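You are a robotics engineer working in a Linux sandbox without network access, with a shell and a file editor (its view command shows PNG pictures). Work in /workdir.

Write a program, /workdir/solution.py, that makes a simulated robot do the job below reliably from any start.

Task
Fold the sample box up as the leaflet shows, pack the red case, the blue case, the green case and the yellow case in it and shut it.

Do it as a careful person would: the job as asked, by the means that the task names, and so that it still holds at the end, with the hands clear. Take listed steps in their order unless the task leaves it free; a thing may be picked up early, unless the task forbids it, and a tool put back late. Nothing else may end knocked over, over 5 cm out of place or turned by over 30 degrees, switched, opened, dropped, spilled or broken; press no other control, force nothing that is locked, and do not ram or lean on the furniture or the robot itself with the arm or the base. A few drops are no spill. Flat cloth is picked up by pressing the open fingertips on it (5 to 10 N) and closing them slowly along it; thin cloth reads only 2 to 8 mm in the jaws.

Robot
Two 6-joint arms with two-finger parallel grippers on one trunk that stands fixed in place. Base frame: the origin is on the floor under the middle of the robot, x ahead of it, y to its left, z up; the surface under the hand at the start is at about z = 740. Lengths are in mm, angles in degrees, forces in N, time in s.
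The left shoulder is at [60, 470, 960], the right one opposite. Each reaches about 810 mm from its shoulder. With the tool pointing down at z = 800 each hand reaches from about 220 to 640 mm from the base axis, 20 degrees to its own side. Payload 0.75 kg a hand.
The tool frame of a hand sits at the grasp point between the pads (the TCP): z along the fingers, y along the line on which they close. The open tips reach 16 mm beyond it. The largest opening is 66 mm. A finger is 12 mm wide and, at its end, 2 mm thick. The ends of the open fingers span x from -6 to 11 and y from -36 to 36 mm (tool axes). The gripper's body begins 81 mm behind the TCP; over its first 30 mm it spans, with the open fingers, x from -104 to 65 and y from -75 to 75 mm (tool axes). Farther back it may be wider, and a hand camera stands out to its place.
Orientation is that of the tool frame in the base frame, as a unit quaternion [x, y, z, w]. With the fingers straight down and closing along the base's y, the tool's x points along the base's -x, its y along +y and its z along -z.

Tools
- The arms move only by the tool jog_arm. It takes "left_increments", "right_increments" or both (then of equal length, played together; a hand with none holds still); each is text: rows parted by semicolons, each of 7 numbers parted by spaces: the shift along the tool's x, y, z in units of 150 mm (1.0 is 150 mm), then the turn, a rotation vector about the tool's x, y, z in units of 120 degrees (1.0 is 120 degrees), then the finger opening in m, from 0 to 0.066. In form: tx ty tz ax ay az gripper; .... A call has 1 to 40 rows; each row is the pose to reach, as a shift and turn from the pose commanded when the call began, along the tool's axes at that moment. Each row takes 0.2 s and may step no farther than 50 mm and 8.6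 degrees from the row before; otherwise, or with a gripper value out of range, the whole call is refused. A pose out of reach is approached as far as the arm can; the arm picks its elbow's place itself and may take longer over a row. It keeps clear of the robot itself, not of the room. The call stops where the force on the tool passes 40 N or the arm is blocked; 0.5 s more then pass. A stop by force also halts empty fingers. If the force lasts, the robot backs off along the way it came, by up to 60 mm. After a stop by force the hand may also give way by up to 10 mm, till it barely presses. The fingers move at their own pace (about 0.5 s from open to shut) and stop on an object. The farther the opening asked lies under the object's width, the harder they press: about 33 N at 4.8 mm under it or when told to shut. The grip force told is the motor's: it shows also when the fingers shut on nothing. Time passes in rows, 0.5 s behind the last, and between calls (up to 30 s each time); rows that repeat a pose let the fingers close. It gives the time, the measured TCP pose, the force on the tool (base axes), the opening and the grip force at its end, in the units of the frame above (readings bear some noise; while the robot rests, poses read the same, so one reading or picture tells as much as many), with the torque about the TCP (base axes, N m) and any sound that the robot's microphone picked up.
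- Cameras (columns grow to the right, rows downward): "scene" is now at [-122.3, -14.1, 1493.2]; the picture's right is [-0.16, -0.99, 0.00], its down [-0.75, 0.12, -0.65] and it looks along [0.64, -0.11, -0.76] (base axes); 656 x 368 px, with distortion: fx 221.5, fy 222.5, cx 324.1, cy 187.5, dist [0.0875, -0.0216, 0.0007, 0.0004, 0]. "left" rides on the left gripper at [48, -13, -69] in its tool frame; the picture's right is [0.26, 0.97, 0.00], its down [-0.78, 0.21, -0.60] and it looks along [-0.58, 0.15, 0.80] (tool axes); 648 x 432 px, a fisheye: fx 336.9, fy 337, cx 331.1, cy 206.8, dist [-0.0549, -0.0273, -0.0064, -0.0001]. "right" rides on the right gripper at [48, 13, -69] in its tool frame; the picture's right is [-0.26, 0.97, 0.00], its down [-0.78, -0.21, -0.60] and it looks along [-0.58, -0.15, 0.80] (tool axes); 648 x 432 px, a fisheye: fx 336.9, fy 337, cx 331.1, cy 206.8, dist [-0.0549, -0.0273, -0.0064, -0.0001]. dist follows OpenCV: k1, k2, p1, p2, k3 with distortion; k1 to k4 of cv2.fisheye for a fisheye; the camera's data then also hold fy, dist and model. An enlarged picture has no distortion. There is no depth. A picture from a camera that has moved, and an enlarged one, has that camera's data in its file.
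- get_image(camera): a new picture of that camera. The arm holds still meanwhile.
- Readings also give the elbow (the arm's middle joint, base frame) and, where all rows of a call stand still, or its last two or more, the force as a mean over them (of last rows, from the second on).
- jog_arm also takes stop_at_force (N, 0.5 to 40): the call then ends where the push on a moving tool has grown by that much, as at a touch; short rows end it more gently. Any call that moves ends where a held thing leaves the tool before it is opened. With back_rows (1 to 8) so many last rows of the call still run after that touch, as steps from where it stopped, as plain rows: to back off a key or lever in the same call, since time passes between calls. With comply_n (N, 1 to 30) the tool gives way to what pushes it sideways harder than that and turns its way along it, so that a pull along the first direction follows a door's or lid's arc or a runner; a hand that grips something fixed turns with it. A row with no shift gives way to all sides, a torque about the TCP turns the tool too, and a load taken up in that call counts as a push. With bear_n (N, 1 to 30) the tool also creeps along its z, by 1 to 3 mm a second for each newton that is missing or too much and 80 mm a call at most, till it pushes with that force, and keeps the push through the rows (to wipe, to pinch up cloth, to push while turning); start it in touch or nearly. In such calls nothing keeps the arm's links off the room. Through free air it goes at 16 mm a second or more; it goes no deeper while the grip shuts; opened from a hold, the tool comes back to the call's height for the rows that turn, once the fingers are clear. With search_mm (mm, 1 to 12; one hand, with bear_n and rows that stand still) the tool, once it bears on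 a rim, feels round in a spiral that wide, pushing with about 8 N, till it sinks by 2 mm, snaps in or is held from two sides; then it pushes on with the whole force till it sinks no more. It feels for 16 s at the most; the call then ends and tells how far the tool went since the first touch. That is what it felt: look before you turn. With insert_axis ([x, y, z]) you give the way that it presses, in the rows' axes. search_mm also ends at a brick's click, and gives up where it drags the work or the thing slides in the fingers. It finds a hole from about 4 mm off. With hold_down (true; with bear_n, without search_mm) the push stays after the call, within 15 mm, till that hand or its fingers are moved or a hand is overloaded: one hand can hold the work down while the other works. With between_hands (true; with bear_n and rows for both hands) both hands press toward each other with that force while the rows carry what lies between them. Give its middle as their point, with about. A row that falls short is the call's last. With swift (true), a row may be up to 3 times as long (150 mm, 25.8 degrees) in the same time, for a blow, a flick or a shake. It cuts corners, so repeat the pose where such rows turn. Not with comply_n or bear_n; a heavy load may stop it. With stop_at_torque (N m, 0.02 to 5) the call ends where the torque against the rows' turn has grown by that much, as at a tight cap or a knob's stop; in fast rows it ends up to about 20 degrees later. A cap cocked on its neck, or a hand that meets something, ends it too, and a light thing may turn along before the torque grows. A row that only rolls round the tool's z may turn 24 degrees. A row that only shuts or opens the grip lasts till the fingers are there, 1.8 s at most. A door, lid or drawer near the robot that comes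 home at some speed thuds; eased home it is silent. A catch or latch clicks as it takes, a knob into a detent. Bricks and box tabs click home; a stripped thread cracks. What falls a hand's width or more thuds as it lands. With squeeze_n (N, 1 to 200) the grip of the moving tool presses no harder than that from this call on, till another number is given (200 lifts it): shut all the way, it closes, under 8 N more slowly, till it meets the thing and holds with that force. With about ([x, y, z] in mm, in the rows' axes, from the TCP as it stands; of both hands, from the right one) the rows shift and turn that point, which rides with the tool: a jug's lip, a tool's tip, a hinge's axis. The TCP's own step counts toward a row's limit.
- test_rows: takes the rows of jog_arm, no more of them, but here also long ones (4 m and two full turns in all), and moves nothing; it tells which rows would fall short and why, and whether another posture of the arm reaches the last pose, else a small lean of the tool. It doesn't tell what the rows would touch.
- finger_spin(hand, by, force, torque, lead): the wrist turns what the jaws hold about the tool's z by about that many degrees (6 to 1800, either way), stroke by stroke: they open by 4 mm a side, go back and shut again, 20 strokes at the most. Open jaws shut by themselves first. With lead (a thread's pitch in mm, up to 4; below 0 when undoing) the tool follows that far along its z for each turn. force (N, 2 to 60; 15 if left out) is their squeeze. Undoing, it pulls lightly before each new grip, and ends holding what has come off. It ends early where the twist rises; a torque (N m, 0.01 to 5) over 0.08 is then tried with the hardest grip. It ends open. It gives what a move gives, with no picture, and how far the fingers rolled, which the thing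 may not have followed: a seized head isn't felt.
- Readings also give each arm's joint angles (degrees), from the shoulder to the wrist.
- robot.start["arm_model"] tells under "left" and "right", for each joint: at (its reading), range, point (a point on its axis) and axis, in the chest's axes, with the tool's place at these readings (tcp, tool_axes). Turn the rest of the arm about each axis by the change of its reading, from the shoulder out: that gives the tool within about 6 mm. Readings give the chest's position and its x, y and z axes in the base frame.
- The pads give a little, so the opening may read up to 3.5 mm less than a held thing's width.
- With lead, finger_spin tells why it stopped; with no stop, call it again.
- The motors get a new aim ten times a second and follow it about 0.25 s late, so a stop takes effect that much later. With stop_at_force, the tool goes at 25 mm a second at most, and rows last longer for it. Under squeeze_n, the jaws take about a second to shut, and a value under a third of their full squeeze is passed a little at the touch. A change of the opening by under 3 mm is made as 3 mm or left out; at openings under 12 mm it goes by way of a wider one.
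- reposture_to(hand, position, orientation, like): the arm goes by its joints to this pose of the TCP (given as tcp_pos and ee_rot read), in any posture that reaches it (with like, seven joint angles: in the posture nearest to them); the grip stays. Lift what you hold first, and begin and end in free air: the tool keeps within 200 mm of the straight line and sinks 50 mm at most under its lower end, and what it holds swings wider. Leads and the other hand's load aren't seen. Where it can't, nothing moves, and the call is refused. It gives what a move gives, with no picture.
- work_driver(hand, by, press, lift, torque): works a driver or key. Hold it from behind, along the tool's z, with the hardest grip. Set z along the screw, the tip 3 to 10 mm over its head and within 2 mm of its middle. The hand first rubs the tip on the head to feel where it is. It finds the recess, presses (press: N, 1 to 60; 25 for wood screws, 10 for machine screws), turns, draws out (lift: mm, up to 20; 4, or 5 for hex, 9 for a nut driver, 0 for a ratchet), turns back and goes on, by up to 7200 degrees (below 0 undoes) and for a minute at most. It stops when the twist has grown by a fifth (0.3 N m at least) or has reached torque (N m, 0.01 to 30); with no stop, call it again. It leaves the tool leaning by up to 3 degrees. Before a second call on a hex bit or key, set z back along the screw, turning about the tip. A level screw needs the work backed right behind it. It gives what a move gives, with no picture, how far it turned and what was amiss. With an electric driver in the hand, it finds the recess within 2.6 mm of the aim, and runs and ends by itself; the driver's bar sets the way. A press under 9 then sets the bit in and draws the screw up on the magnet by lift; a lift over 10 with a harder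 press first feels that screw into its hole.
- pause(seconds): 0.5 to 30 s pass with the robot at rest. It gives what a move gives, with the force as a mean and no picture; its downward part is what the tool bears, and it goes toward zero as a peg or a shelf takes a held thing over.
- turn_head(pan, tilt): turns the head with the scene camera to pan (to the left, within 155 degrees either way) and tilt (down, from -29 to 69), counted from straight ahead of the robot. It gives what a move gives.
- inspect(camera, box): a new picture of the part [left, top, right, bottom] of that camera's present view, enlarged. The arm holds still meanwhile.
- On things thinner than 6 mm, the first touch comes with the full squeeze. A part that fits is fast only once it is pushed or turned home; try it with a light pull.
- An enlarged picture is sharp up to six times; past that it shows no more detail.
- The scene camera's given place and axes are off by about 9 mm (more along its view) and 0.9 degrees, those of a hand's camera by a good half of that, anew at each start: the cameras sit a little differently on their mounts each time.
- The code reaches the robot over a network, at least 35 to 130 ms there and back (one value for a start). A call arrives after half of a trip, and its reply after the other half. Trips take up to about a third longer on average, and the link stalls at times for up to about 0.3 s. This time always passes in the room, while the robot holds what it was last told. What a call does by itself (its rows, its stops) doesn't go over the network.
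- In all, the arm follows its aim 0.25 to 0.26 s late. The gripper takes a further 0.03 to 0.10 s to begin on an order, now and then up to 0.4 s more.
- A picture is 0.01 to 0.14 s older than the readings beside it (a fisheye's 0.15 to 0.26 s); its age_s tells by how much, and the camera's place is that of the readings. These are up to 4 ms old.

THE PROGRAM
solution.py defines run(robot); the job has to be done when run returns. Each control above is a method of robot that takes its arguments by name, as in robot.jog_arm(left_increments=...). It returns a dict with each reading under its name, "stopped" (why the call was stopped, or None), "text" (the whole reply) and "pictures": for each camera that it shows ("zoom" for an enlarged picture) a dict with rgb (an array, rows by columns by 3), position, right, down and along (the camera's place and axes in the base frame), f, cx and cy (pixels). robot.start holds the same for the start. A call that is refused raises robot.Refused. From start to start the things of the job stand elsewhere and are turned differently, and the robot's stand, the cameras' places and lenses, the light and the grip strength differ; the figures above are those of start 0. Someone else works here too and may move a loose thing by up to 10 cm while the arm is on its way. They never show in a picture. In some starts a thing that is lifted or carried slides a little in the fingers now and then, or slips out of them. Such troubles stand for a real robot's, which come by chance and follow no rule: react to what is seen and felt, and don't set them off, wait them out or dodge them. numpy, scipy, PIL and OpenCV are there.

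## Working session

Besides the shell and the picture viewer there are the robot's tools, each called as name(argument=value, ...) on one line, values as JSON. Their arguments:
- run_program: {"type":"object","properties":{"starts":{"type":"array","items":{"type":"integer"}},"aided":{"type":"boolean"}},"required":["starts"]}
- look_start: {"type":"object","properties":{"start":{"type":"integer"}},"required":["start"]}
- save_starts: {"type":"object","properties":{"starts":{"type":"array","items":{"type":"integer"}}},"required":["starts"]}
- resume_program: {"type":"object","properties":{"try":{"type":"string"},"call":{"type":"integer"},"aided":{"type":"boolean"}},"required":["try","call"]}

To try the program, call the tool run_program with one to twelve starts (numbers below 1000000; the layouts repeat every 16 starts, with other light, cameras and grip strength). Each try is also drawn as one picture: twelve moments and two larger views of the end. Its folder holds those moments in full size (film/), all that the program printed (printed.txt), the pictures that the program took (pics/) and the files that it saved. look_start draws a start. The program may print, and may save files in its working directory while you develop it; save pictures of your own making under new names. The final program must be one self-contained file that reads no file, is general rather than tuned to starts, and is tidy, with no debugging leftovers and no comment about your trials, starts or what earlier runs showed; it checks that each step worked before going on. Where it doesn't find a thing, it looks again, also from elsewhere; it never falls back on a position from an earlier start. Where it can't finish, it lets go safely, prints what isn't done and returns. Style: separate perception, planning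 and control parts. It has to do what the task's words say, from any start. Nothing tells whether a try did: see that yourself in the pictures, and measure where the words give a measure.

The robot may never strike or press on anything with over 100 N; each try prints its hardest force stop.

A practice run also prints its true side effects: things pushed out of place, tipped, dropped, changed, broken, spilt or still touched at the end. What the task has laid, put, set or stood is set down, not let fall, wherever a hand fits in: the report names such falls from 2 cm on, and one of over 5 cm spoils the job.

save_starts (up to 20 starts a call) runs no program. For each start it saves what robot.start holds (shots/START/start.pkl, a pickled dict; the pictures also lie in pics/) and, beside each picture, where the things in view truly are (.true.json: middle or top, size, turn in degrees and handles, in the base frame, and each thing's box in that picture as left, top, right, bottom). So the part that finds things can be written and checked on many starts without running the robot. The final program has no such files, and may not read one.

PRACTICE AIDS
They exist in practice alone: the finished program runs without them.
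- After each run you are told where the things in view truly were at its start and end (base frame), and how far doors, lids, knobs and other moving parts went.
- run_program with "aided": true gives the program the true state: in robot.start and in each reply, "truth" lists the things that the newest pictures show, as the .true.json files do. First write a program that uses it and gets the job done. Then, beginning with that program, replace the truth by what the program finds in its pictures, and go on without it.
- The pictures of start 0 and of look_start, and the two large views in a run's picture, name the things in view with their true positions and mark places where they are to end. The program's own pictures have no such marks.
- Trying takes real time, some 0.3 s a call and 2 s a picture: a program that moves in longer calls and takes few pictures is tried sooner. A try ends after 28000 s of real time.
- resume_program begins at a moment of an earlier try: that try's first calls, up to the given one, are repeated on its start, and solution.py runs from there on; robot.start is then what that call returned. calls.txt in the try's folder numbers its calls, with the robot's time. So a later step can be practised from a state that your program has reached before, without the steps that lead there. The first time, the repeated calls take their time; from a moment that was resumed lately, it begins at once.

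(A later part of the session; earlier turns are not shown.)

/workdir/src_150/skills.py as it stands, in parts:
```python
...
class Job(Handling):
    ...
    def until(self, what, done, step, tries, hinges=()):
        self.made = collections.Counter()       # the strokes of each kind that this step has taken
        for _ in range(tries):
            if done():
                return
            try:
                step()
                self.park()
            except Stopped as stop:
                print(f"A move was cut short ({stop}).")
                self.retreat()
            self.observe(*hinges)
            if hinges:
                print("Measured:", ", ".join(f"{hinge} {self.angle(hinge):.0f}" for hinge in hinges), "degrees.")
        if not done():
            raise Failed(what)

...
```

```bash
cd /workdir && sed -n 786,850p runs/150_start20000/calls.txt | tr '\n' ';' ; python3 - <<'E'
from PIL import Image
import glob
fs=['786','790','810','813','816','824','838','841']
ims=[Image.open(f'runs/150_start20000/pics/{f}_zoom.png').convert('RGB') for f in fs]
W=640
out=Image.new('RGB',(W*3,430*3))
for k,im in enumerate(ims):
    im.thumbnail((W,430)); out.paste(im,((k%3)*W,(k//3)*430))
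out.save('/tmp/y.png')
E
grep -n "def free_spots" -A22 src/plan.py; grep -n "class Room" -A50 src/plan.py; sed -n 1,60p src/boxmodel.py
```

```text
786 1390.7 s jog_arm;642:def free_spots(colour, box, room):
643-    """The places in the box that no other case takes up, this case's own first."""
644-    spots = [box @ packed_pose(name) for name in sorted(CASE_SPOTS, key=lambda name: name != colour)]
645-    return [spot for spot in spots if not room.without([colour]).near(outline_of(apply(spot, case_block()), 4), 2)]
646-
647-
648-def spare_places(colour, box, taken, room):
649-    """Poses at which a case lies handy, off the box and away from the taken points, the best first."""
650-    xy = np.array(list(itertools.product(np.arange(260, 560, 20.0), np.arange(-520, 521, 20.0))))
651-    away = np.minimum(cKDTree(taken).query(xy)[0],
652-                      distance_to_block((xy - box[:2, 3]) @ box[:2, :2], vec(-130, -150), vec(130, 280)))
653-    free = (away > 58) & (room.free(xy) > 70)
654-    for other, case in room.cases.items():
655-        free &= (np.linalg.norm(xy - case[:2, 3], axis=1) > 85) | (other == colour)
656-    here = room.cases[colour][:2, 3]
657-    cost = 0.2 * np.linalg.norm(xy - here, axis=1) - np.minimum(away, 130) + 0.3 * np.abs(xy[:, 0] - 380)
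658-    best = [k for k in np.argsort(cost) if free[k]]
659-    return [on_table(*xy[k], yaw) for k in best[:12] + best[12::5] for yaw in (0, 90)]
660-
661-
662-class Flap:
663-    """A flap that is folded up from the table: its width, the places along it to work at, the angle to
664-    sweep it to and the force to press it with, the least angle to rest at, and where to hold the card."""
83:class Room:
84-    """The fixed things on the table, and the cases that lie on it."""
85-
86-    def __init__(self, distances, cases):
87-        self.distances, self.cases = distances, cases
88-
89-    def without(self, colours):
90-        return Room(self.distances, {colour: case for colour, case in self.cases.items() if colour not in colours})
91-
92-    @staticmethod
93-    def placed(frames, xy):
94-        return np.einsum("nij,mj->nmi", frames[:, :2, :2], xy) + frames[:, None, :2, 3]
95-
96-    def free(self, xy):
97-        cells = np.rint((xy - (MAP_X[0], MAP_Y[0])) / MAP_CELL).astype(int)
98-        cells = np.clip(cells, 0, np.array(self.distances.shape) - 1)
99-        return self.distances[cells[..., 0], cells[..., 1]]
100-
101-    def clearance(self, frames, shadow):
102-        """For each frame that the shadow may be given in: its distance from the fixed things.
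103-        The leaflet leans away from the box, which leaves more room higher up."""
104-        return np.min([(self.placed(frames, shadow.plate)[..., 0] - PLATE_X - 6).min(1, initial=999),
105-                       self.free(self.placed(frames, shadow.foot)).min(1, initial=999) - 4,
106-                       self.free(self.placed(frames, shadow.high)).min(1, initial=999) + 10], 0)
107-
108-    def from_case(self, colour, xy):
109-        case, half = self.cases[colour], vec(CASE_WIDTH, CASE_WIDTH) / 2
110-        local = (xy - apply(case, CASE_MIDDLE)[:2]) @ rz(heading(case[:, 0]))[:2, :2]
111-        return distance_to_block(local, -half, half).min(-1, initial=999)
112-
113-    def near(self, xy, gap):
114-        """The cases that lie within the gap of these points."""
115-        return [colour for colour in self.cases if self.from_case(colour, xy) < gap]
116-
117-    def in_the_way(self, frames, shadow, gap):
118-        """For each frame and each case: whether the shadow comes within the gap of it."""
119-        low = self.placed(frames, shadow.low)
120-        return np.array([self.from_case(colour, low) < gap for colour in self.cases], bool).reshape(-1, len(frames)).T
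121-
122-
123-def crease_frame(hinge, along, angles=None):
124-    """In the box frame: origin on the crease, x across it to the flap lying flat, z to the inner face."""
125-    parent, at, axis, _ = PANELS[hinge]
126-    return panel_poses(angles or {})[parent] @ pose(at + np.abs(axis) * along,
127-                                                     np.stack([np.cross(UP, axis), -axis, UP], 1))
128-
129-
130-def crease_torque(hinge, angle):
131-    """N mm that it takes to fold a crease to this angle."""
132-    _, _, axis, outline = PANELS[hinge]
133-    return 1.1 * np.ptp(outline @ axis[:2]) * min(angle / 10, 1)
from armmodel import *

# ======================================================================================
# Model of the box. Box frame: origin under the middle of the floor, u across the blank,
# v along it toward the lid, z up. "+" and "-" name the parts at positive and negative u.
# ======================================================================================

CARD = 2.8                      # thickness
SIDE_U, WALL_V, WALL_H = 91.5, 76.6, 45.1
EAR_V, WING_U = 73.3, 87.0
TOP_V, INNER_V, INNER_END_V = -121.6, -128.3, -170.4
INNER_H = INNER_V - INNER_END_V
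LID_V, FLAP_V, FLAP_END_V = 121.6, 264.7, 300.7
SLOTS = [[(s * 33, -67.5), (s * 69, -67.5), (s * 69, -72), (s * 33, -72)] for s in (1, -1)]


def mirrored(half):
    return half + [(-u, v) for u, v in reversed(half)]


def make_panels():
    """name: (parent, a point of the hinge, its axis, outline), all as in the flat blank."""
    panels = {
        "floor": (None, (0, 0), (1, 0), mirrored([(SIDE_U, -WALL_V), (SIDE_U, WALL_V)])),
        "front": ("floor", (0, -WALL_V), (-1, 0), mirrored([(93, TOP_V), (93, -80), (SIDE_U, -WALL_V)])),
        "top": ("front", (0, TOP_V), (-1, 0), mirrored([(88.5, INNER_V), (88.5, TOP_V)])),
        "inner": ("top", (0, INNER_V), (-1, 0), mirrored(
            [(33, INNER_END_V), (35, -173.4), (66, -173.4), (68, INNER_END_V), (86, INNER_END_V), (88.5, INNER_V)])),
        "back": ("floor", (0, WALL_V), (1, 0), mirrored([(92.5, WALL_V), (92.5, LID_V)])),
        "lid": ("back", (0, LID_V), (1, 0), mirrored([(88.5, LID_V), (88.5, FLAP_V)])),
        "flap": ("lid", (0, FLAP_V), (1, 0), mirrored([(83, FLAP_V), (71, FLAP_END_V)])),
    }
    for s, tag in ((1, "+"), (-1, "-")):
        def sided(points):
            return [(s * u, v) for u, v in points[::s]]
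        panels["side" + tag] = ("floor", (s * SIDE_U, 0), (0, -s), sided(
            [(SIDE_U, -EAR_V), (136.6, -EAR_V), (136.6, EAR_V), (SIDE_U, EAR_V)]))
        panels["front ear" + tag] = ("side" + tag, (0, -EAR_V), (-1, 0), sided(
            [(95.3, -EAR_V), (95.3, -131), (125, -131), (134.5, -112), (134.5, -EAR_V)]))
        panels["back ear" + tag] = ("side" + tag, (0, EAR_V), (1, 0), sided(
            [(134.5, EAR_V), (134.5, 106), (125, 125), (95.3, 125), (95.3, EAR_V)]))
        panels["wing" + tag] = ("lid", (s * WING_U, 0), (0, -s), sided(
            [(88.5, 128), (96, 129.5), (103, 134), (110, 142), (118, 154), (124.5, 167), (124.5, 242), (88.5, 256.5)]))
    return {name: (parent, vec(*at, CARD / 2), vec(*axis, 0), np.array(outline, float))
            for name, (parent, at, axis, outline) in panels.items()}


PANELS = make_panels()
HINGES = [name for name in PANELS if name != "floor"]


def panel_poses(angles):
    """For each panel, the pose that takes its points of the flat blank to their folded places."""
    poses = {"floor": np.eye(4)}
    for name in HINGES:
        parent, at, axis, _ = PANELS[name]
        R = turn(axis * angles.get(name, 0.0))
        poses[name] = poses[parent] @ pose(at - R @ at, R)
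    return poses
```

View /tmp/y.png

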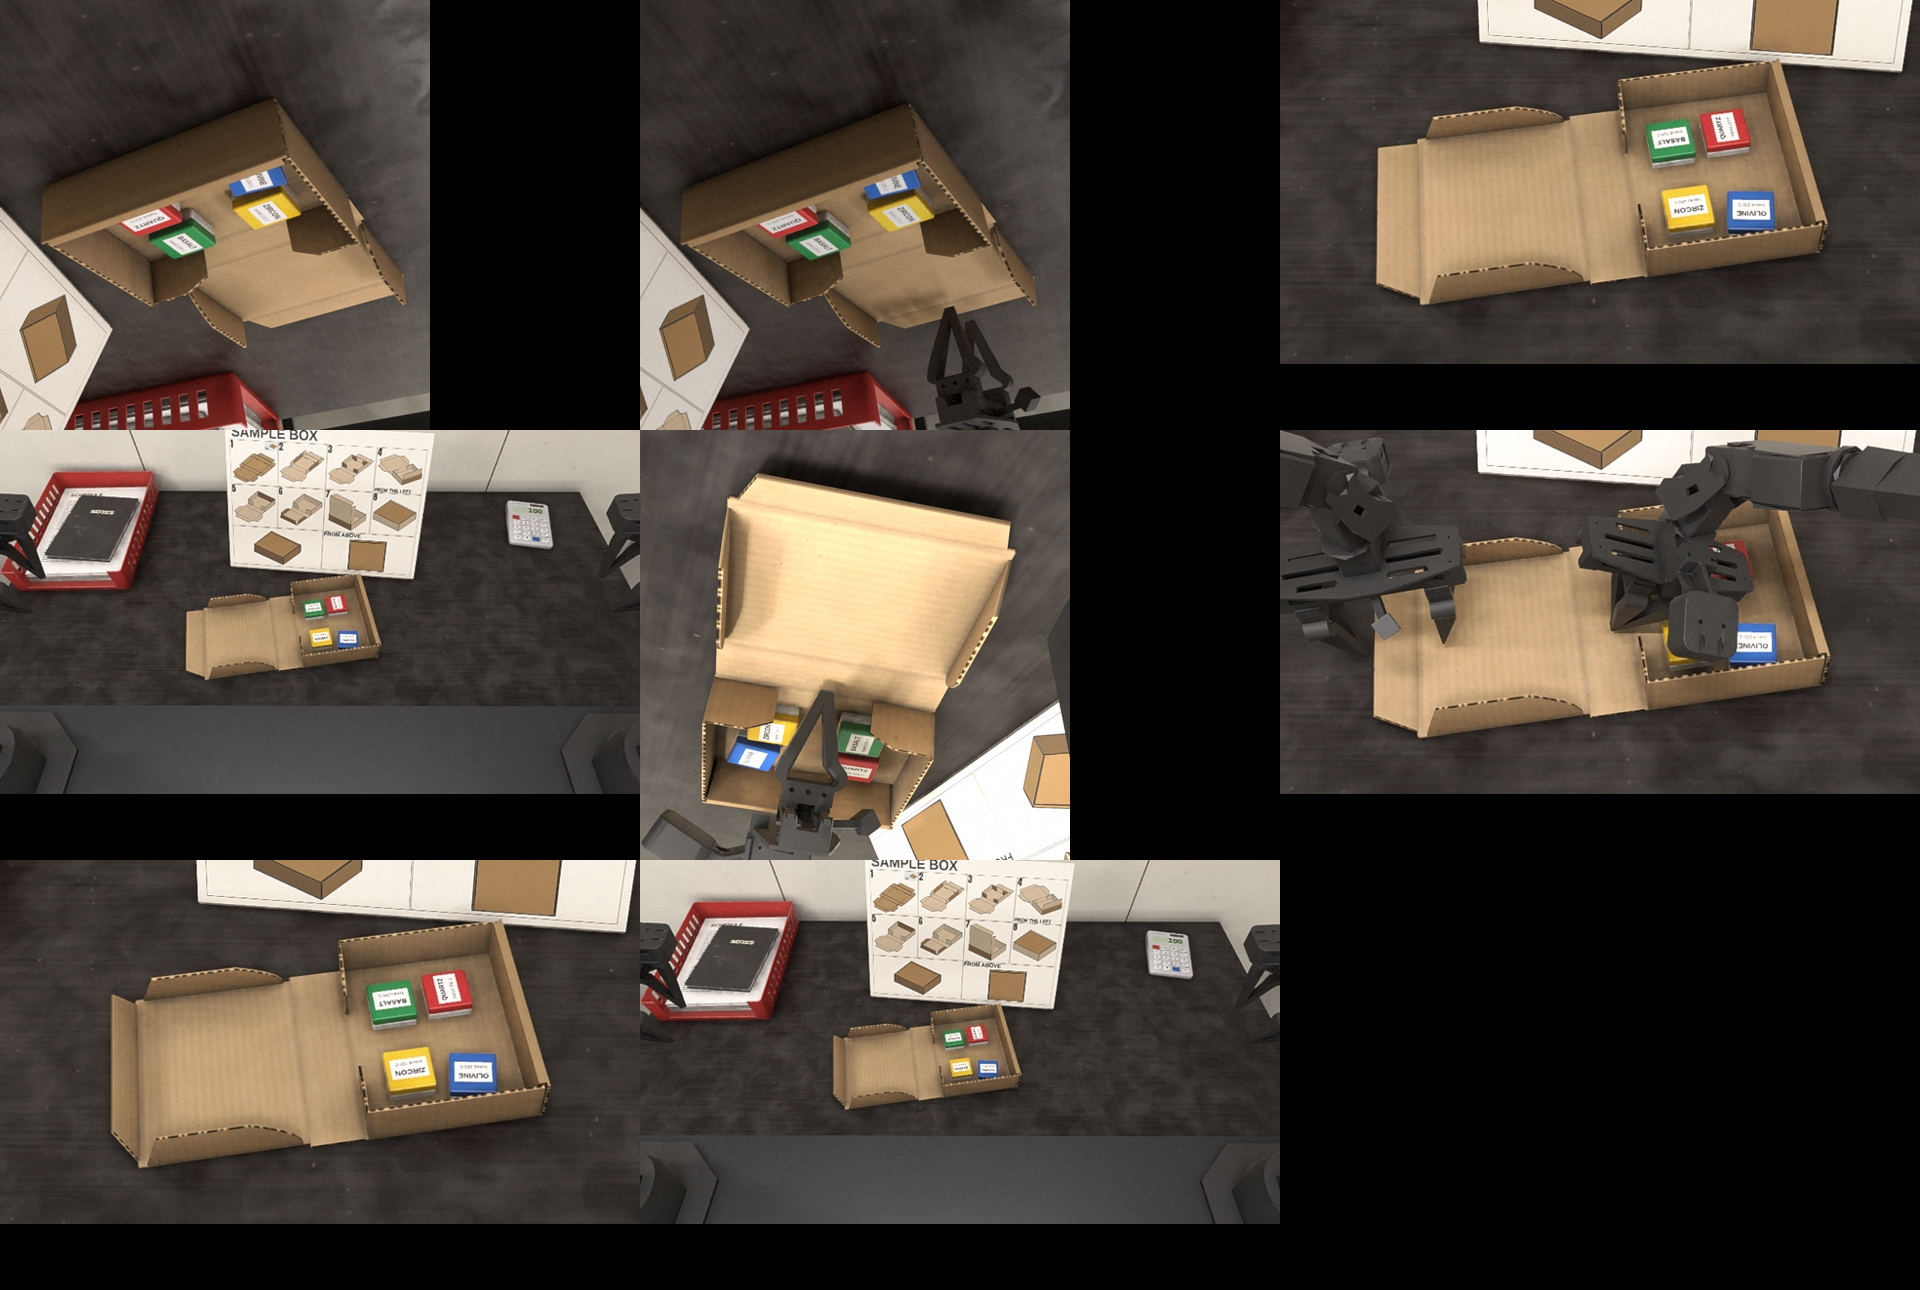

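```bash
cd /workdir && for d in runs/143_* runs/144_* runs/145_* runs/150_*; do echo "$(basename $d) $(grep -c 'Measured: front [0-9-]*, top' $d/printed.txt) :: $(grep 'Measured: front [0-9-]*, top' $d/printed.txt | sed 's/Measured: front //; s/, top /\//; s/, inner /\//; s/ degrees.//' | tr '\n' ' ')"; done; diff src_143/skills.py src/skills.py; diff src_143/plan.py src/plan.py
```

```text
143_start112 10 :: 0/8/5 50/65/17 51/58/54 40/58/61 52/58/59 46/63/53 52/56/61 49/69/45 90/87/90 90/92/86 
143_start113 4 :: -1/9/3 50/69/1 89/79/100 88/88/93 
143_start115 4 :: -0/4/10 51/61/14 88/76/102 88/90/89 
143_start117 4 :: 0/7/6 50/53/31 88/78/101 87/84/96 
143_start119 4 :: -0/6/7 50/68/8 90/85/93 89/94/84 
143_start120 4 :: -1/9/6 50/70/8 90/91/86 90/99/79 
143_start121 4 :: -0/11/2 50/68/12 90/84/95 89/96/82 
143_start122 4 :: -1/-1/16 52/67/15 91/87/90 91/94/83 
143_start123 4 :: 0/6/6 49/76/-1 90/93/86 91/98/80 
143_start124 4 :: -0/7/5 51/59/19 90/90/88 90/94/83 
144_start125 4 :: -1/8/7 51/73/3 90/87/92 89/94/83 
144_start126 4 :: 1/9/2 51/60/25 88/76/102 88/92/86 
144_start127 4 :: 0/9/4 51/50/31 90/89/90 90/97/81 
144_start130 4 :: 1/7/5 51/71/6 91/89/88 90/97/80 
144_start132 4 :: 0/4/10 50/67/11 88/76/102 88/94/84 
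144_start134 4 :: 0/9/1 51/64/16 90/88/91 90/94/84 
145_start1000 4 :: -1/11/2 51/64/16 88/82/97 90/96/81 
145_start10009 4 :: 0/10/1 51/69/7 90/85/92 90/94/84 
145_start11010 4 :: 0/11/1 49/74/3 90/88/91 90/97/82 
145_start12011 4 :: -0/3/9 53/47/32 90/87/92 90/100/78 
145_start2001 4 :: 2/4/7 55/15/68 89/84/91 89/84/94 
145_start3002 5 :: -1/-1/16 53/60/5 53/57/24 90/86/93 90/98/81 
145_start4003 17 :: 1/2/10 50/59/20 53/57/60 52/53/56 52/57/61 51/60/51 51/60/59 51/57/54 52/56/63 51/59/53 51/63/55 51/56/55 52/60/58 52/59/52 51/60/59 55/51/60 52/49/69 
145_start5004 6 :: -1/11/5 50/56/27 52/57/54 52/61/53 91/87/90 89/91/87 
145_start6005 20 :: -0/5/8 48/55/22 50/60/59 44/53/57 50/60/60 50/63/50 50/59/60 42/59/56 51/54/64 52/53/58 51/62/58 49/61/52 50/62/58 51/61/51 52/60/58 44/50/67 52/59/60 44/56/59 52/59/60 48/52/60 
145_start7006 4 :: 1/2/9 50/72/6 90/87/90 89/93/84 
145_start8007 4 :: 2/8/1 51/69/8 90/88/91 88/84/94 
145_start9008 4 :: 1/6/5 50/67/15 90/87/90 90/92/86 
150_start112 20 :: -1/11/2 55/9/77 53/40/74 53/49/68 53/46/72 51/60/55 52/60/57 48/61/54 52/57/62 51/61/54 52/56/62 50/61/53 52/61/56 47/64/51 50/64/54 47/61/55 52/60/57 47/68/47 90/87/91 90/92/86 
150_start20000 5 :: 4/0/-1 0/5/10 50/74/3 88/74/103 89/89/90 
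150_start20001 14 :: 1/6/6 48/65/8 52/39/66 53/47/69 54/42/75 52/55/58 52/61/57 53/55/58 53/56/62 53/59/54 52/52/66 52/57/57 88/74/73 88/80/101 
150_start20003 4 :: -1/3/11 51/58/24 90/88/89 90/94/83 
150_start20005 4 :: 0/7/4 49/67/13 90/88/92 88/84/94 
150_start20006 4 :: -0/10/5 50/66/12 90/87/91 90/97/81 
150_start20007 4 :: 2/-1/9 51/66/5 90/88/91 90/97/81 
150_start20010 12 :: -1/7/7 -1/5/9 -1/4/10 51/77/4 47/70/19 41/63/54 51/64/55 51/62/52 52/62/56 48/62/54 90/85/93 90/96/82 
150_start20012 4 :: 1/10/3 50/58/25 90/86/89 90/95/82 
150_start20013 4 :: -0/9/5 50/69/15 88/80/98 88/87/91 
150_start20015 4 :: -0/9/6 50/72/7 90/81/97 89/98/81 
150_start6005 20 :: -0/10/3 54/3/74 53/22/85 51/49/67 51/48/68 42/53/61 52/48/71 48/44/66 56/30/84 54/32/71 49/48/69 46/54/61 52/60/58 51/65/46 52/39/70 52/52/59 52/45/67 49/20/82 52/36/77 52/34/62 
153c153
<         for _ in range(4):
---
>         for _ in range(6):
155,156c155
<                 for hand in self.hands.values():
<                     self.motion.reposture(hand.name, raised(hand.read, 8))
---
>                 regained = [self.motion.regain(name) for name in self.hands]
161c160,161
<                 return self.park()
---
>                 if all(regained):
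>                     return self.park()
551a552,563
>     def sink_tabs(self, stroke):
>         """A hard pinch brings the tabs over their slots, but friction lets them sink only under a light one."""
>         for before in ((), ("rock",), ("rock",)):
>             self.do(stroke, *before, "pinch", squeeze_n=200)
>             for runs in (("again",), ("rock", "pinch")) * 2:
>                 if self.hands[stroke.hand].width > 10.5:
>                     self.do(stroke, *runs)
>             for run, squeeze in (("ease", 6), ("ease", 4), ("nudge", 5), ("drag", 10)):
>                 self.do(stroke, run, squeeze_n=squeeze)
>                 if self.motion.clicks:
>                     return
> 
553,560c565,566
<         self.do(stroke, "pinch", squeeze_n=200)
<         for _ in range(2):
<             if self.hands[stroke.hand].width > 10.5:
<                 self.do(stroke, "again")
<         self.do(stroke, "drag", squeeze_n=10)
<         for _ in range(2):
<             if not self.motion.clicks:
<                 self.do(stroke, "rock", squeeze_n=200)
---
>         self.sink_tabs(stroke)
>         self.do(stroke, "open", squeeze_n=200)
273c273,274
<     the inner wall down with the grip eased, or by rocking the hand so that the inner finger sinks."""
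---
>     the inner wall down with the grip eased, or by rocking the hand so that the inner finger sinks.
>     Rocking also frees tabs that have jammed on the floor short of their slots."""
278c279,281
<                 drag=[at(16, 0, 6, pace=1, rest=5), at(14, 0, 14, pace=1, rest=2), at(12, 0, 22, pace=1, rest=2)],
---
>                 ease=[at(16, 0, 2, rest=6)],
>                 nudge=[at(16, 0, 4, rest=4), at(13, 0, 8, pace=1, rest=2)],
>                 drag=[at(13, 0, 10, rest=4), at(12, 0, 15, pace=1, rest=2), at(11, 0, 22, pace=1, rest=2)],
281c284
<                 leave=[at(14, 14, rest=2, snap=True), at(14, 28, rest=2), at(62, 28, pace=12)])
---
>                 open=[at(14, 14, rest=2, snap=True), at(14, 28, rest=2)], leave=[at(62, 28, pace=12)])
```

```bash
cd /workdir && grep -n "def roll_strokes" -B2 -A110 src/plan.py | head -190
```

```text
292-
293-
294:def roll_strokes(front, top, inner):
295-    """Stand the front wall up, from the table or from where it has sprung back to. Then either crease its top,
296-    by a push close to it, or roll the inner wall over with the inner finger while the outer one backs the
297-    front wall."""
298-    for hand, along, lean, flip in variants((0,), (0, 15, -15)):
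299-        def shut(point, push=0.0):
300-            return Way(jaws(point, -1, -50, 0, flip, lean), 0, (-push, 0, 0), 6)
301-
302-        def behind(angles, radius, force=0.0, least=0.0, off=0.0, pace=4, rest=0, inward=2.0):
303-            wall, total = angles[0], sum(angles)
304-            slope = np.interp(total, (160, 180, 202, 225, 243), (50, 37, 20, 6, 0))
305-            point = on_inner_wall(*angles, radius) + off * vec(sin(total), -cos(total))
306-            opening = np.clip((CARD / 2 + 2 + off - point @ (sin(wall), -cos(wall))) / sin(wall + slope), least, 64)
307-            push = np.minimum(ry(-total) @ (0, 0, force), (-min(force, inward), 0, 0))
308-            return Way(jaws(point, -1, -slope, opening, flip, lean), opening, push, pace, rest)
309-        least = 48 * (top + inner < 100)
310-        if front < 20:
311-            end = on_inner_wall(0, 1, 14, INNER_H)
312-            hover = shut((end[0] + 8, 11))
313-            stand = [shut((end[0] + 8, 1.5))] + [
314-                shut(on_inner_wall(*angles, INNER_H) - grip * vec(sin(26), cos(26)), 1.5) for angles, grip in
315-                (((0, 1, 14), end[1] - 1), ((6, 5, 22), 13), ((14, 10, 28), 15), ((30, 10, 30), 16))]
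316-            stand += [behind((a, 16, 16), r, 3, w, pace=6) for a, r, w in ((45, 28, 12), (60, 25, 24), (75, 22, 36), (90, 20, 36))]
317-        else:
318-            hover = behind((front, top, inner), 26, 0, least, 13)
319-            stand = [behind((a, top, inner), 26, 3, least, pace=6) for a in np.linspace(front, 90, 5)]
320-        bend = max(inner, 8) + 8
321-        yield Stroke(hand, crease_frame("front", along), cost=abs(lean), hover=[hover], stand=stand,
322-                     crease=[behind((90, a, max(i, inner + 8)), r, force, w, pace=3, rest=1, inward=min(a / 12, 6)) for a, i, r, force, w in
323-                             ((30, 16, 20, 8, 36), (45, 16, 19, 8, 36), (60, 16, 16, 9, 34), (74, 16, 13, 11, 0), (88, 18, 11, 14, 0),
324-                              (97, 24, 11, 17, 0), (97, 36, 11, 20, 0), (97, 48, 11, 24, 0), (97, 60, 11, 30, 0)) if a > min(top, 70)],
325-                     back=[behind((a, t, bend - 8), r, 0, 36, off, 8) for a, t, r, off in ((90, 70, 13, 0), (70, 57, 20, 3), (50, 57, 26, 13))],
326-                     roll=[behind((90, t, i), r, force, w, pace=3) for t, i, r, force, w in
327-                           ((78, 10, 27, 5, 48), (92, 14, 28, 7, 42), (97, 28, 30, 10, 0), (97, 42, 32, 7, 0), (97, 56, 35, 6, 0))
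328-                           if t + i > min(top + inner + 8, 150)],
329-                     swing=[Way(jaws((x, 12 + 0.12 * (x + 23.5)), -1, slope, 3.5 - x, flip, lean), 3.5 - x - squeeze, pace=1.5)
330-                            for x, slope, squeeze in ((-23.5, 4, 0), (-18, 7, 6), (-13, 7, 6))],
331-                     **locking_runs(flip, lean))
332-
333-
334-def bend_strokes(front, top):
335-    """Crease the top of a wall that has sprung back with its inner wall bent: press on its ridge, in line
336-    with the wall, take the wall up by that, and press harder."""
337-    height = on_inner_wall(90, top, 0, 0)[1] + 1
338-    for hand, along, lean, flip in variants((0,), (0, 15, -15)):
339-        def at(wall, z, force=0.0, **how):
340-            T = tip_at((-5.5, 0, z), rx(lean) @ rz(90 - 90 * flip) @ HAND_DOWN)
341-            return Way(T, 0, (-(wall - front) * force / 120, 0, -force), **how).seen_from(pose(R=ry(90 - wall)))
342-        yield Stroke(hand, crease_frame("front", along), cost=abs(lean), hover=[at(front, height + 18)],
343-                     stand=[at(wall, height, 12, pace=3, rest=1) for wall in np.linspace(front, 90, 5)],
344-                     press=[at(90, WALL_H + CARD / 2, 26, pace=3, rest=3)],
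345-                     leave=[at(90, height, 8, pace=4), at(70, height, 5, pace=4), at(front, height, pace=4), at(front, height + 25)])
346-
347-
348-def ridge_strokes():
349-    """Press the top of the rolled wall down, with the edges of both fingertips across it."""
350-    for hand, along, lean, flip in variants((0, -30, 30), (0, 10, -10)):
351-        R = rx(lean) @ rz(90 * flip) @ HAND_DOWN
352-        T = tip_at((along, -WALL_V + 4.5, WALL_H + CARD), R)
353-        yield Stroke(hand, cost=abs(lean) + abs(along) / 3, hover=[Way(raised(T, 14), 20)],
354-                     press=[Way(T, force=(0, 0, -force), pace=4, rest=3) for force in (10, 22, 31)],
355-                     leave=[Way(T, pace=4), Way(raised(T, 25))])
356-
357-
358-def lift_strokes(flap, angle=30):
359-    """Pinch the standing lid flap and raise the lid by it, so that the back wall stays off the table."""
360-    for hand, along, lean, flip in variants((0, -45, 45), (0, 15, -15)):
361-        def at(back, opening, up=0.0):
362-            frame = crease_frame("flap", along, {"back": back})
363-            point = (ry(-flap) @ (20 + up, 0, -opening / 2))[::2]
364-            T = frame @ jaws(point, 1, flap - 90, opening, flip, lean)
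365-            return inverse(crease_frame("flap", along)) @ T
366-        yield Stroke(hand, crease_frame("flap", along), cost=abs(lean) + abs(along) / 9,
367-                     hover=[Way(at(0, 36, 26), 36)],
368-                     pinch=[Way(at(0, 36), pace=10), Way(at(0, CARD), 0, rest=3)],
369-                     lift=[Way(at(a, CARD), pace=12) for a in (angle / 3, angle / 1.5, angle, angle / 1.5, angle * 0.42)],
370-                     leave=[Way(at(angle * 0.42, 30), 30, rest=1), Way(at(angle * 0.42, 30, 35))])
371-
372-
373-def behind_lid(back, lid, radius):
374-    """In the back wall's crease frame: (x, z) of a point on the outside of the lid."""
375-    return (ry(-back) @ (WALL_H, 0, 0) + ry(-back - lid) @ (radius, 0, -CARD / 2))[::2]
376-
377-
378-def back_strokes(start, end=94):
379-    """Slip the lower finger under the lid's end and raise it till the back wall stands."""
380-    reach = FLAP_V - WALL_V
381-    low = 0.38 * (reach * sin(start) - 3)
382-    for hand, along, lean, flip in variants((0, -30, 30), (0, 15, -15)):
383-        def at(point, back, push=0.0, pace=15):
384-            return Way(jaws(point, 1, -50 + max(back - 45, 0) / 2, 66, flip, lean), 66, ry(-back) @ (0, 0, push), pace)
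385-        rise = [at(behind_lid(a, 0, 123 + a / 10), a, 1.6) for a in np.linspace(start + 4, end, 10)]
386-        yield Stroke(hand, crease_frame("back", along), cost=abs(lean) + abs(along) / 3,
387-                     hover=[at((reach + 22, low + 26), 0)],
388-                     fold=[at((reach + 14, low), 0, pace=8), at((reach - 14, low), 0, pace=6)] + rise,
389-                     leave=[at(behind_lid(a, 0, 130), a) for a in (78, 62, 46, 32)]
390-                     + [at(behind_lid(32, 0, 190), 32), at(behind_lid(32, 0, 190) + (10, 70), 32)])
391-
392-
393-def lid_strokes(radius=86):
394-    """With the shut fingers behind the lid, stand the back wall up and carry the lid over and down."""
395-    for hand, along, lean, flip in variants((0, -30, 30), (0, 15, -15)):
396-        def at(point, push=(0, 0, 0), pace=12, rest=0):
397-            return Way(jaws(point, -1, -48, -3, flip, lean), 0, push, pace, rest)
398-
399-        def behind(back, lid, r, pace=12):
400-            torque = crease_torque("lid", 90) - 65 * sin(lid)
401-            return at(behind_lid(back, lid, r), ry(-back - lid) @ (0, 0, torque / r), pace)
402-        shut = behind_lid(90, 90, radius - 6)
403-        yield Stroke(hand, crease_frame("back", along), cost=abs(lean) + abs(along) / 3,
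404-                     hover=[at(behind_lid(30, 0, 190))],
```

```bash
cd /workdir && sed -n 1,82p src/plan.py; sed -n 134,292p src/plan.py
```

```text
from work import *

# ======================================================================================
# Planning: strokes of a hand in the box frame, and where the box has to lie for them
# ======================================================================================


def edge_points(solid, step=16.0):
    """Points along the edges of a solid made by block()."""
    points = []
    for i in range(8):
        for j in (i | 1, i | 2, i | 4):
            if j != i:
                count = int(np.linalg.norm(solid[j] - solid[i]) / step) + 2
                points.append(np.linspace(solid[i], solid[j], count))
    return np.unique(np.vstack(points).round(3), axis=0)


FOREARM_RADIUS = 45.0
BODY_POINTS = {h: np.vstack([edge_points(s) for s in hand_body_solids(h)]) for h in SIDE}


def finger_points(opening, sides=(1, -1), step=1.0):
    """Points along the long edges of the fingers."""
    z = np.arange(16, -81, -step)
    table = np.array([(at, *x, *y) for at, x, y in FINGER_SECTIONS])[::-1]
    x0, x1, y0, y1 = (np.interp(z, table[:, 0], table[:, k]) for k in range(1, 5))
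    return np.vstack([np.c_[x, s * (opening / 2 + y), z] for s in sides for x in (x0, x1) for y in (y0, y1)])


def hand_points(hand, T, opening):
    return apply(T, np.vstack([BODY_POINTS[hand], finger_points(opening, step=12.0)]))


def arm_points(hand, T, opening):
    """The hand and, as points on its axis, the forearm."""
    frames = joint_frames(hand, joints_for(hand, T))
    return hand_points(hand, T, opening), np.linspace(frames[2][:3, 3], frames[4][:3, 3], 14)


def arms_apart(one, other):
    """Least distance between two arms, as given by arm_points."""
    return min(cKDTree(a).query(b, distance_upper_bound=200)[0].min() - FOREARM_RADIUS * (i + j)
               for i, a in enumerate(one) for j, b in enumerate(other))


def box_clearance(points, angles):
    """Least distance of points (box frame) from the panels that don't lie on the table."""
    least = np.inf
    for name, T in panel_poses(angles).items():
        outline = PANELS[name][3]
        if apply(T, np.c_[outline, np.zeros(len(outline))])[:, 2].max() > 6:
            distances = distance_to_block(apply(inverse(T), points), np.r_[outline.min(0), 0], np.r_[outline.max(0), CARD])
            least = min(least, distances.min())
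    return least


def case_clearance(points, case):
    half = CASE_WIDTH / 2
    return distance_to_block(apply(inverse(case), points), vec(-half, -half, 0), vec(half, half, CASE_HEIGHT)).min(initial=np.inf)


def outline_of(points, step=12.0):
    """Points round the convex hull of points as seen from above."""
    if not len(points):
        return np.zeros((0, 2))
    hull = cv2.convexHull(points[:, :2].astype("f4"))[:, 0].astype(float)
    return np.vstack([np.linspace(a, b, int(np.linalg.norm(b - a) / step) + 1, endpoint=False)
                      for a, b in zip(hull, np.roll(hull, -1, 0))])


class Shadow:
    """What a set of points (z from the table) covers from above, in the layers that obstacles take up.
    The robot keeps its hands off its own plate as if they were at their widest."""

    def __init__(self, points, thin=outline_of, widest=None):
        z, widest = points[:, 2], points if widest is None else widest
        self.low = 6 * np.unique(np.rint(points[z < CASE_HEIGHT + 9, :2] / 6), axis=0)
        self.plate = thin(widest[(widest[:, 2] > 22) & (widest[:, 2] < PLATE_Z + 12 - TABLE_Z)])
        self.foot, self.high = thin(points[z < 60]), thin(points[(z >= 60) & (z < 240)])




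def jaws(point, finger, tilt, opening, flip, lean=0.0):
    """The tool in a crease frame, closing across the crease, with a fingertip (1: the outer one, -1: the
    inner one) at point (x, z). Tilt raises the outer one; lean turns the hand about the line between them."""
    across = vec(cos(tilt), 0, sin(tilt))
    z = ry(-tilt) @ vec(0, sin(lean), -cos(lean))
    middle = vec(point[0], 0, point[1]) + ry(-tilt) @ vec(-finger * opening / 2, 0, TIP_HALF_WIDTH * abs(sin(lean)))
    return tip_at(middle, np.stack([np.cross(flip * across, z), flip * across, z], 1))


class Stroke:
    """What one hand does, as named runs of waypoints in the box frame; the first waypoint is in free air."""

    def __init__(self, hand, frame=np.eye(4), cost=0.0, **runs):
        self.hand, self.cost, self.frame = hand, cost, frame
        self.runs = {name: [way.seen_from(frame) for way in ways] for name, ways in runs.items()}
        ways = [way for run in self.runs.values() for way in run]
        self.first = ways[0]
        self.keys, opening = [(raised_to(ways[0].tool, 110), ways[0].grip)], None
        for way in ways:
            opening = opening if way.grip is None else way.grip
            mm, degrees = gap_between(self.keys[-1][0], way.tool)
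            if mm > 25 or degrees > 12 or way is ways[-1] or way.force @ way.force > 50 and mm > 4:
                self.keys.append((way.tool, opening))

    def points(self):
        return np.vstack([hand_points(self.hand, T, opening) for T, opening in self.keys])

    def tree(self):
        return cKDTree(self.points)

    def shadow(self):
        return Shadow(self.points, widest=np.vstack([hand_points(self.hand, T, WIDE_OPEN) for T, _ in self.keys]))

    def miss(self, run, tool):
        """How far the tip of a tool (box frame) is from the end of a run, along the stroke's own axes."""
        return (apply(tool, TIP) - apply(self.runs[run][-1].tool, TIP)) @ self.frame[:3, :3]

    def margin(self, boxes, room):
        """For each pose of the box: by how many mm, roughly, it may lie off before this stroke fails."""
        q = np.unwrap([joints_for(self.hand, boxes @ T) for T, _ in self.keys], axis=0, period=360)
        margin = 3 * np.minimum(q - JOINT_LOW, JOINT_HIGH - q).min((0, 2)) - 9
        reached = np.flatnonzero(margin > 0)
        if len(reached):
            margin[reached] = np.minimum(margin[reached], room.clearance(boxes[reached], self.shadow))
        return margin


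def hands_apart(worker, holder):
    held = hand_points(holder.hand, holder.runs["press"][-1].tool, 0)
    return worker.tree.query(held, distance_upper_bound=60)[0].min()


def variants(alongs, leans=(0,)):
    return itertools.product(SIDE, alongs, leans, (1, -1))


def crack_strokes(hinge, width, alongs, tilt=36):
    """Set the outer finger on the table and draw it against the edge of a flat flap. Close bit by bit while
    the inner one comes down and pins the card beside the flap; then tilt the hand about the inner one."""
    hard = (0, 0, -30)
    for hand, along, lean, flip in variants(alongs):
        def outer(beyond, slant=5.0, opening=66):
            return jaws((width + beyond, -CARD / 2), 1, -slant, opening, flip, lean)

        def inner(t, opening):
            return jaws((width - 58, CARD / 2), -1, t, opening, flip, lean)
        yield Stroke(hand, crease_frame(hinge, along),
                     hover=[Way(raised(outer(7), 9), 66)],
                     touch=[Way(outer(7), force=(0, 0, -8), pace=4, rest=1)],
                     draw=[Way(outer(-3), force=(-2, 0, -8), pace=2.5)],
                     press=[Way(outer(0), force=(-3, 0, -18), pace=8, rest=1), Way(outer(0), force=hard, rest=2)],
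                     lift=[Way(outer(0, slant, opening), opening, hard, rest=2, snap=True)
                           for slant, opening in ((3.8, 62.5), (2.8, 59), (1.8, 55.5))]
                     + [Way(inner(0, 58), 32, hard, rest=1, snap=True), Way(inner(16, 56), force=hard, pace=3.3)],
                     tilt=[Way(inner(tilt, 51), force=hard, pace=6)],
                     leave=[Way(inner(tilt - 10, 64), 66, (0, 0, -4), pace=8), Way(raised(outer(6, 0), 17), pace=12)])


def lift_path(width, start, angle):
    """Where the tip of an upright finger is when its face, set beside the edge of a flap at the start
    angle, has pushed it to this angle."""
    grip = np.clip(width * sin(start) - CARD / 2, 4.0, 14.0)
    if angle <= 90:
        x, z = width * cos(angle) + CARD / 2 * sin(angle), width * sin(angle) - CARD / 2 * cos(angle)
        return vec(x - 0.088 * grip, z - grip)
    return (ry(-angle) @ (width - 12, 0, -CARD / 2))[::2]


def sweep_strokes(hinge, width, alongs, start, end, press):
    """Fold a flap that stands a little off the table over, with the inner face of one finger."""
    for hand, along, lean, flip in variants(alongs, (0, 15, -15)):
        def at(angle, shift=(0, 0)):
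            return jaws(lift_path(width, start, angle) + shift, 1, -3 if angle < 40 else 0, 66, flip, lean)

        def push(angle):
            return ry(-angle) @ (0, 0, crease_torque(hinge, angle) / (width - 12)) - (2 * (angle < 60), 0, 0)
        fold = [Way(at(a), force=push(a), pace=5) for a in np.linspace(start, end, 12)]
        yield Stroke(hand, crease_frame(hinge, along), cost=abs(lean),
                     hover=[Way(at(start, (8, 9)), 66)],
                     fold=[Way(at(start, (8, 1)), pace=5)] + fold,
                     press=[Way(at(end), force=ry(-end) @ (0, 0, press), pace=3, rest=3)],
                     leave=[Way(at(110), pace=8), Way(at(90, (14, 0)), pace=8), Way(at(90, (14, 25)))])


def ear_strokes(ear, end=139, start=0, height=8):
    """Take an ear of a standing side loosely between the fingertips and turn it in."""
    s = 1 if "+" in ear else -1
    radius = 47 if "front" in ear else 42
    frame = crease_frame(ear, s * (SIDE_U + height), {"side" + ear[-1]: 90}) @ pose((0, 0, -0.5))
    upward = frame[2, :3]
    for hand, lean, flip in itertools.product(SIDE, (0, 12, -12), (1, -1)):
        def at(angle, opening, back=0.0, up=0.0):
            z, y = ry(-angle) @ (-upward * cos(lean) + (sin(lean), 0, 0)), ry(-angle) @ (0, 0, flip)
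            tip = ry(-angle) @ (radius, 0, opening / 2 - CARD / 2 - back) + up * upward
            return tip_at(tip, np.stack([np.cross(y, z), y, z], 1))
        fold = [Way(at(a, 6), force=ry(-a) @ (0, 0, crease_torque(ear, a) / radius), pace=10)
                for a in np.linspace(start, end, 11)[1:]]
        yield Stroke(hand, frame, cost=abs(lean),
                     hover=[Way(at(start, 40, 22, 54 - height), 40)],
                     fold=[Way(at(start, 40, 20), pace=10), Way(at(start, 6, 1.6), 6, pace=5)] + fold,
                     leave=[Way(at(a, 6), pace=10) for a in np.linspace(end, 0.6 * end, 5)[1:]]
                     + [Way(at(0.6 * end, 16, 6), 16), Way(at(0.6 * end, 16, 6, 63 - height), pace=12)])


def on_inner_wall(front, top, inner, radius):
    """In the front wall's crease frame: (x, z) of a point on the back of the inner wall at these angles."""
    def way(angle):
        return vec(cos(angle), sin(angle))
    return (WALL_H * way(front) + (TOP_V - INNER_V) * way(front + top) + CARD / 2 * way(front + top + inner - 90)
            + radius * way(front + top + inner))


def locking_runs(flip, lean):
    """Pinch the front wall and the inner wall at their foot and get the tabs into their slots: by dragging
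    the inner wall down with the grip eased, or by rocking the hand so that the inner finger sinks.
    Rocking also frees tabs that have jammed on the floor short of their slots."""
    def at(z, grip, down=0.0, tilt=0.0, **how):
        return Way(jaws((-4.2, z), 0, tilt, 0, flip, lean), grip, (0, 0, -down), **how)
    return dict(pinch=[at(16, 0, pace=1.5, rest=3, snap=True)],
                again=[at(14, 22, rest=2, snap=True), at(12, 22, 3, pace=2, rest=1), at(12, 0, 3, rest=4, snap=True)],
                ease=[at(16, 0, 2, rest=6)],
                nudge=[at(16, 0, 4, rest=4), at(13, 0, 8, pace=1, rest=2)],
                drag=[at(13, 0, 10, rest=4), at(12, 0, 15, pace=1, rest=2), at(11, 0, 22, pace=1, rest=2)],
                rock=[at(16, 18, 2, rest=2, snap=True), at(16, 18, tilt=-7, pace=3, rest=1), at(16, 0, tilt=-7, rest=4, snap=True),
                      at(16, 0, 4, -2, pace=3), at(16, 0, 4, 14, pace=3, rest=1)],
                open=[at(14, 14, rest=2, snap=True), at(14, 28, rest=2)], leave=[at(62, 28, pace=12)])


def pinch_strokes():
    for hand, along, lean, flip in variants((0,), (0, 15, -15)):
        runs = locking_runs(flip, lean)
        yield Stroke(hand, crease_frame("front", along), cost=abs(lean), hover=runs["leave"][-1:],
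                     reach=[Way(runs["pinch"][0].tool, 28, pace=10)], **runs)
```

```bash
cd /workdir && sed -n 492,560p src/plan.py; sed -n 664,723p src/plan.py; cat dev/x3.py; cat dev/xlib.py; cat dev/front.py | tail -40
```

```text
class Task:
    """The ways in which one hand may do a piece of work, and in which the other may hold the box meanwhile.
    clear(stroke) tells whether a holder keeps off the box; the arms stay the gap apart."""

    def __init__(self, workers, holders=(), clear=lambda stroke: True, gap=22, lever_cost=0.0):
        self.workers, self.holders, self.gap, self.lever_cost = list(workers), list(holders), gap, lever_cost
        self.clear = functools.cache(clear)
        self.apart = functools.cache(hands_apart)

    def margins(self, strokes, boxes, room):
        return np.array([stroke.margin(boxes, room) for stroke in strokes]).reshape(-1, len(boxes))

    def go_together(self, worker, holder, box):
        if worker.hand == holder.hand or not self.clear(holder) or self.apart(worker, holder) < self.gap:
            return False
        held = arm_points(holder.hand, box @ holder.runs["press"][-1].tool, 0)
        return all(arms_apart(held, arm_points(worker.hand, box @ T, opening)) >= self.gap for T, opening in worker.keys)

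    def levers(self):
        """How far each holder is from the line along which each worker pushes."""
        tips = np.array([apply(holder.first.tool, TIP) for holder in self.holders])
        return np.array([np.abs(apply(inverse(worker.frame), tips)[:, 1]) for worker in self.workers])

    def pick(self, working, holding, boxes, least):
        """Given their margins, the best worker and holder for all of these poses of the box, or None."""
        def costs(strokes, margins):
            return np.where(margins >= least, [stroke.cost for stroke in strokes] - np.minimum(margins, 25), np.inf)
        cost = costs(self.workers, working)
        if not self.holders:
            return (self.workers[cost.argmin()], None) if cost.min() < np.inf else None
        cost = cost[:, None] + costs(self.holders, holding) + self.lever_cost * self.levers
        pairs = np.argwhere(cost < np.inf)
        for i, j in pairs[np.argsort(cost[cost < np.inf])]:
            if all(self.go_together(self.workers[i], self.holders[j], box) for box in boxes):
                return self.workers[i], self.holders[j]
        return None

    def choice(self, boxes, room, least):
        return self.pick(*(self.margins(strokes, boxes, room).min(1) for strokes in (self.workers, self.holders)), boxes, least)

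    def choices(self, boxes, room, least):
        """The choice for each of the box's poses in turn."""
        working, holding = (self.margins(strokes, boxes, room) for strokes in (self.workers, self.holders))
        return (self.pick(working[:, k], holding[:, k], [box], least) for k, box in enumerate(boxes))


def blank_shadow(angles):
    return Shadow(rim_points(angles)[::2], lambda points: points[:, :2])


def slide_between(start, boxes, f):
    """The poses that a fraction f of straight slides from one pose of the box leads to."""
    a = vec(*start[:2, 3], heading(start[:, 0]))
    return np.array([on_table(*(a + f * (vec(*box[:2, 3], heading(box[:, 0])) - a))) for box in boxes])


def find_place(task, later, box, angles, room, first_yaw):
    """Where to slide the box to for a task, and for as many of the later ones as may be."""
    yaw = heading(box[:, 0])
    yaws = {yaw} | {y for y in first_yaw + np.arange(-24, 25, 8.0) if abs(y) < max(abs(yaw), 10) and abs(y - yaw) > 4}
    places = np.array(list(itertools.product(np.arange(280, 490, 12.5), np.arange(-215, 130, 15.0), yaws)))
    boxes = np.array([on_table(*place) for place in places])
    blank = blank_shadow(angles)
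    keep = (room.clearance(boxes, blank) > 8) & (task.margins(task.workers, boxes, room).max(0) >= 8)
    places, boxes = places[keep], boxes[keep]
    if not len(boxes):
        raise Failed("there is no place where the hands reach the box")
    blocked = room.in_the_way(boxes, blank, 24)
    sweep it to and the force to press it with, the least angle to rest at, and where to hold the card."""

    def __init__(self, width, alongs, end, press, enough, spots):
        self.width, self.alongs, self.end, self.press, self.enough, self.spots = width, alongs, end, press, enough, spots


ON_FLOOR = [(0, 45), (0, -45), (0, 100), (0, -100)]
ON_LID = [(0, 190), (0, 150), (0, 230), (40, 150), (-40, 150), (0, 100)]
FLAPS = {**{"side" + tag: Flap(WALL_H, (-55, 0, 55), 151, 14, 80, ON_FLOOR) for tag in "+-"},
         **{"wing" + tag: Flap(37.5, (205, 185, 225), 153, 16, 90.5, ON_LID) for tag in "+-"},
         "flap": Flap(36, (0, -45, 45), 112, 7, 58, ON_LID)}


@functools.cache
def crack_task(hinge):
    if hinge == "top":
        return Task(crack_strokes(hinge, TOP_V - INNER_END_V, (0,)))
    return Task(crack_strokes(hinge, FLAPS[hinge].width, FLAPS[hinge].alongs))


def keeps_off(states, cases=()):
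    """A test whether a stroke keeps off the box in these states, and off these cases in it."""
    return lambda stroke: (all(box_clearance(stroke.points, angles) > 10 for angles in states)
                           and all(case_clearance(stroke.points, case) > 2.5 for case in cases))


def sweep_task(hinge, angles):
    flap = FLAPS[hinge]
    return Task(sweep_strokes(hinge, flap.width, flap.alongs, max(angles[hinge], 14), flap.end, flap.press),
                hold_strokes(flap.spots, 28), keeps_off([{**angles, hinge: flap.end - 5}]), lever_cost=0.25)


def ear_task(ear, angles):
    """The back ears are turned farther, so that they rest square and let the back wall up."""
    end, height = (139, 8) if "front" in ear else (158, 26)
    return Task(ear_strokes(ear, end, angles[ear], height), hold_strokes([(0, 30), (0, -30), (0, 100), (0, -100)]),
                keeps_off([angles, {**angles, ear: 90}, {**angles, ear: end}]))


def slide_tasks(angles, cases):
    """Ways to slide the box: with one hand on the floor and one on the lid, which also turns it, or with one."""
    clear = keeps_off([angles], cases)
    on_floor = [stroke for stroke in hold_strokes([(0, -30), (0, 30)], 12) if clear(stroke)]
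    if angles["back"] > 3:
        return [Task(on_floor)]
    return [Task(on_floor, hold_strokes([(0, 190), (0, 230), (0, 150)], 12), clear, gap=35), Task(on_floor)]


@functools.cache
def roll_task(front=0, top=0, inner=0):
    return Task(roll_strokes(front, top, inner), clamp_strokes(), gap=8)


def bend_task(front, top):
    return Task(bend_strokes(front, top), clamp_strokes(), gap=8)


@functools.cache
def lid_task():
    return Task(lid_strokes(), wall_strokes())
import sys; sys.path.insert(0,'/workdir/dev')
from xlib import *
import harness
def note2(c,stroke,run):
    if run in ('swing','pinch','again','rock','ease','nudge','drag','open') and 'ease' in stroke.runs: line(c,stroke,run)
    else: harness.note(c,stroke,run)
_until=Job.until
def until(s,what,done,step,tries,hinges=()): return _until(s,what,done,step,4 if 'front wall' in what else tries,hinges)
Job.until=until
@guarded
def run(robot):
    c=dev(restore(robot,'146_start4003/cp_385.pkl')); Job.note=note2
    c.fold_front()
from harness import *
LIGHT.append(1)
def tab(c):
    c.zoom(c.corners(['front','top','inner']),2); A=c.robot.angles(); T=true_angles(c)
    f,t,i=(T[k] for k in ('front','top','inner'))
    def way(a): return vec(cos(a),sin(a))
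    p=WALL_H*way(f)+6.7*way(f+t)+45.1*way(f+t+i)
    return 'f %.1f t %.1f i %.1f tab x %.1f z %.1f'%(f,t,i,*p)+('' if all(k in A for k in ('front','top','inner')) else ' (stale)')
def line(c,w,label):
    H=c.hands[w.hand]; C=inverse(c.estimate.box@w.frame); R=(C@H.tool)[:3,2]
    print('  ',label,'tip',apply(C,H.tip),'tilt %.0f'%np.degrees(np.arctan2(R[0],-R[2])),'F',C[:3,:3]@H.felt,'w',H.width,c.motion.reply[w.hand+'_grasp_force'],c.motion.reply.get('heard') or '',tab(c))
def each(c,w,run,**o):
    for k,way in enumerate(w.runs[run]):
        c.motion.move(w.hand,way.seen_from(c.estimate.box),**o); line(c,w,run+str(k))
def maker(c,w):
    C=inverse(w.frame); R=(C@w.runs['pinch'][0].tool)[:3,:3]
    flip=np.sign(R[0,1]); lean=np.degrees(np.arcsin(R[1,2]))
    def go(label,z,grip,down=0.,tilt=0.,out=0.,along=0.,x=-4.2,squeeze=None,**how):
        way=Way(pose((0,along,0))@jaws((x,z),0,tilt,0,flip,lean),grip,(out,0,-down),**how).seen_from(w.frame).seen_from(c.estimate.box)
        c.motion.move(w.hand,way,**({'squeeze_n':squeeze} if squeeze else {})); line(c,w,label)
    return go
import sys; sys.path.insert(0,'/workdir/dev')
from harness import *
LIGHT.append(1)
_until=Job.until
def until(s,what,done,step,tries,hinges=()): return _until(s,what,done,step,6 if 'front wall' in what else tries,hinges)
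Job.until=until
@guarded
def run(robot):
    c=dev(Job(Proxy(robot))); CELL.append(c); c.survey(); checkpoint(c,'survey'); go(c,None,'front')
```

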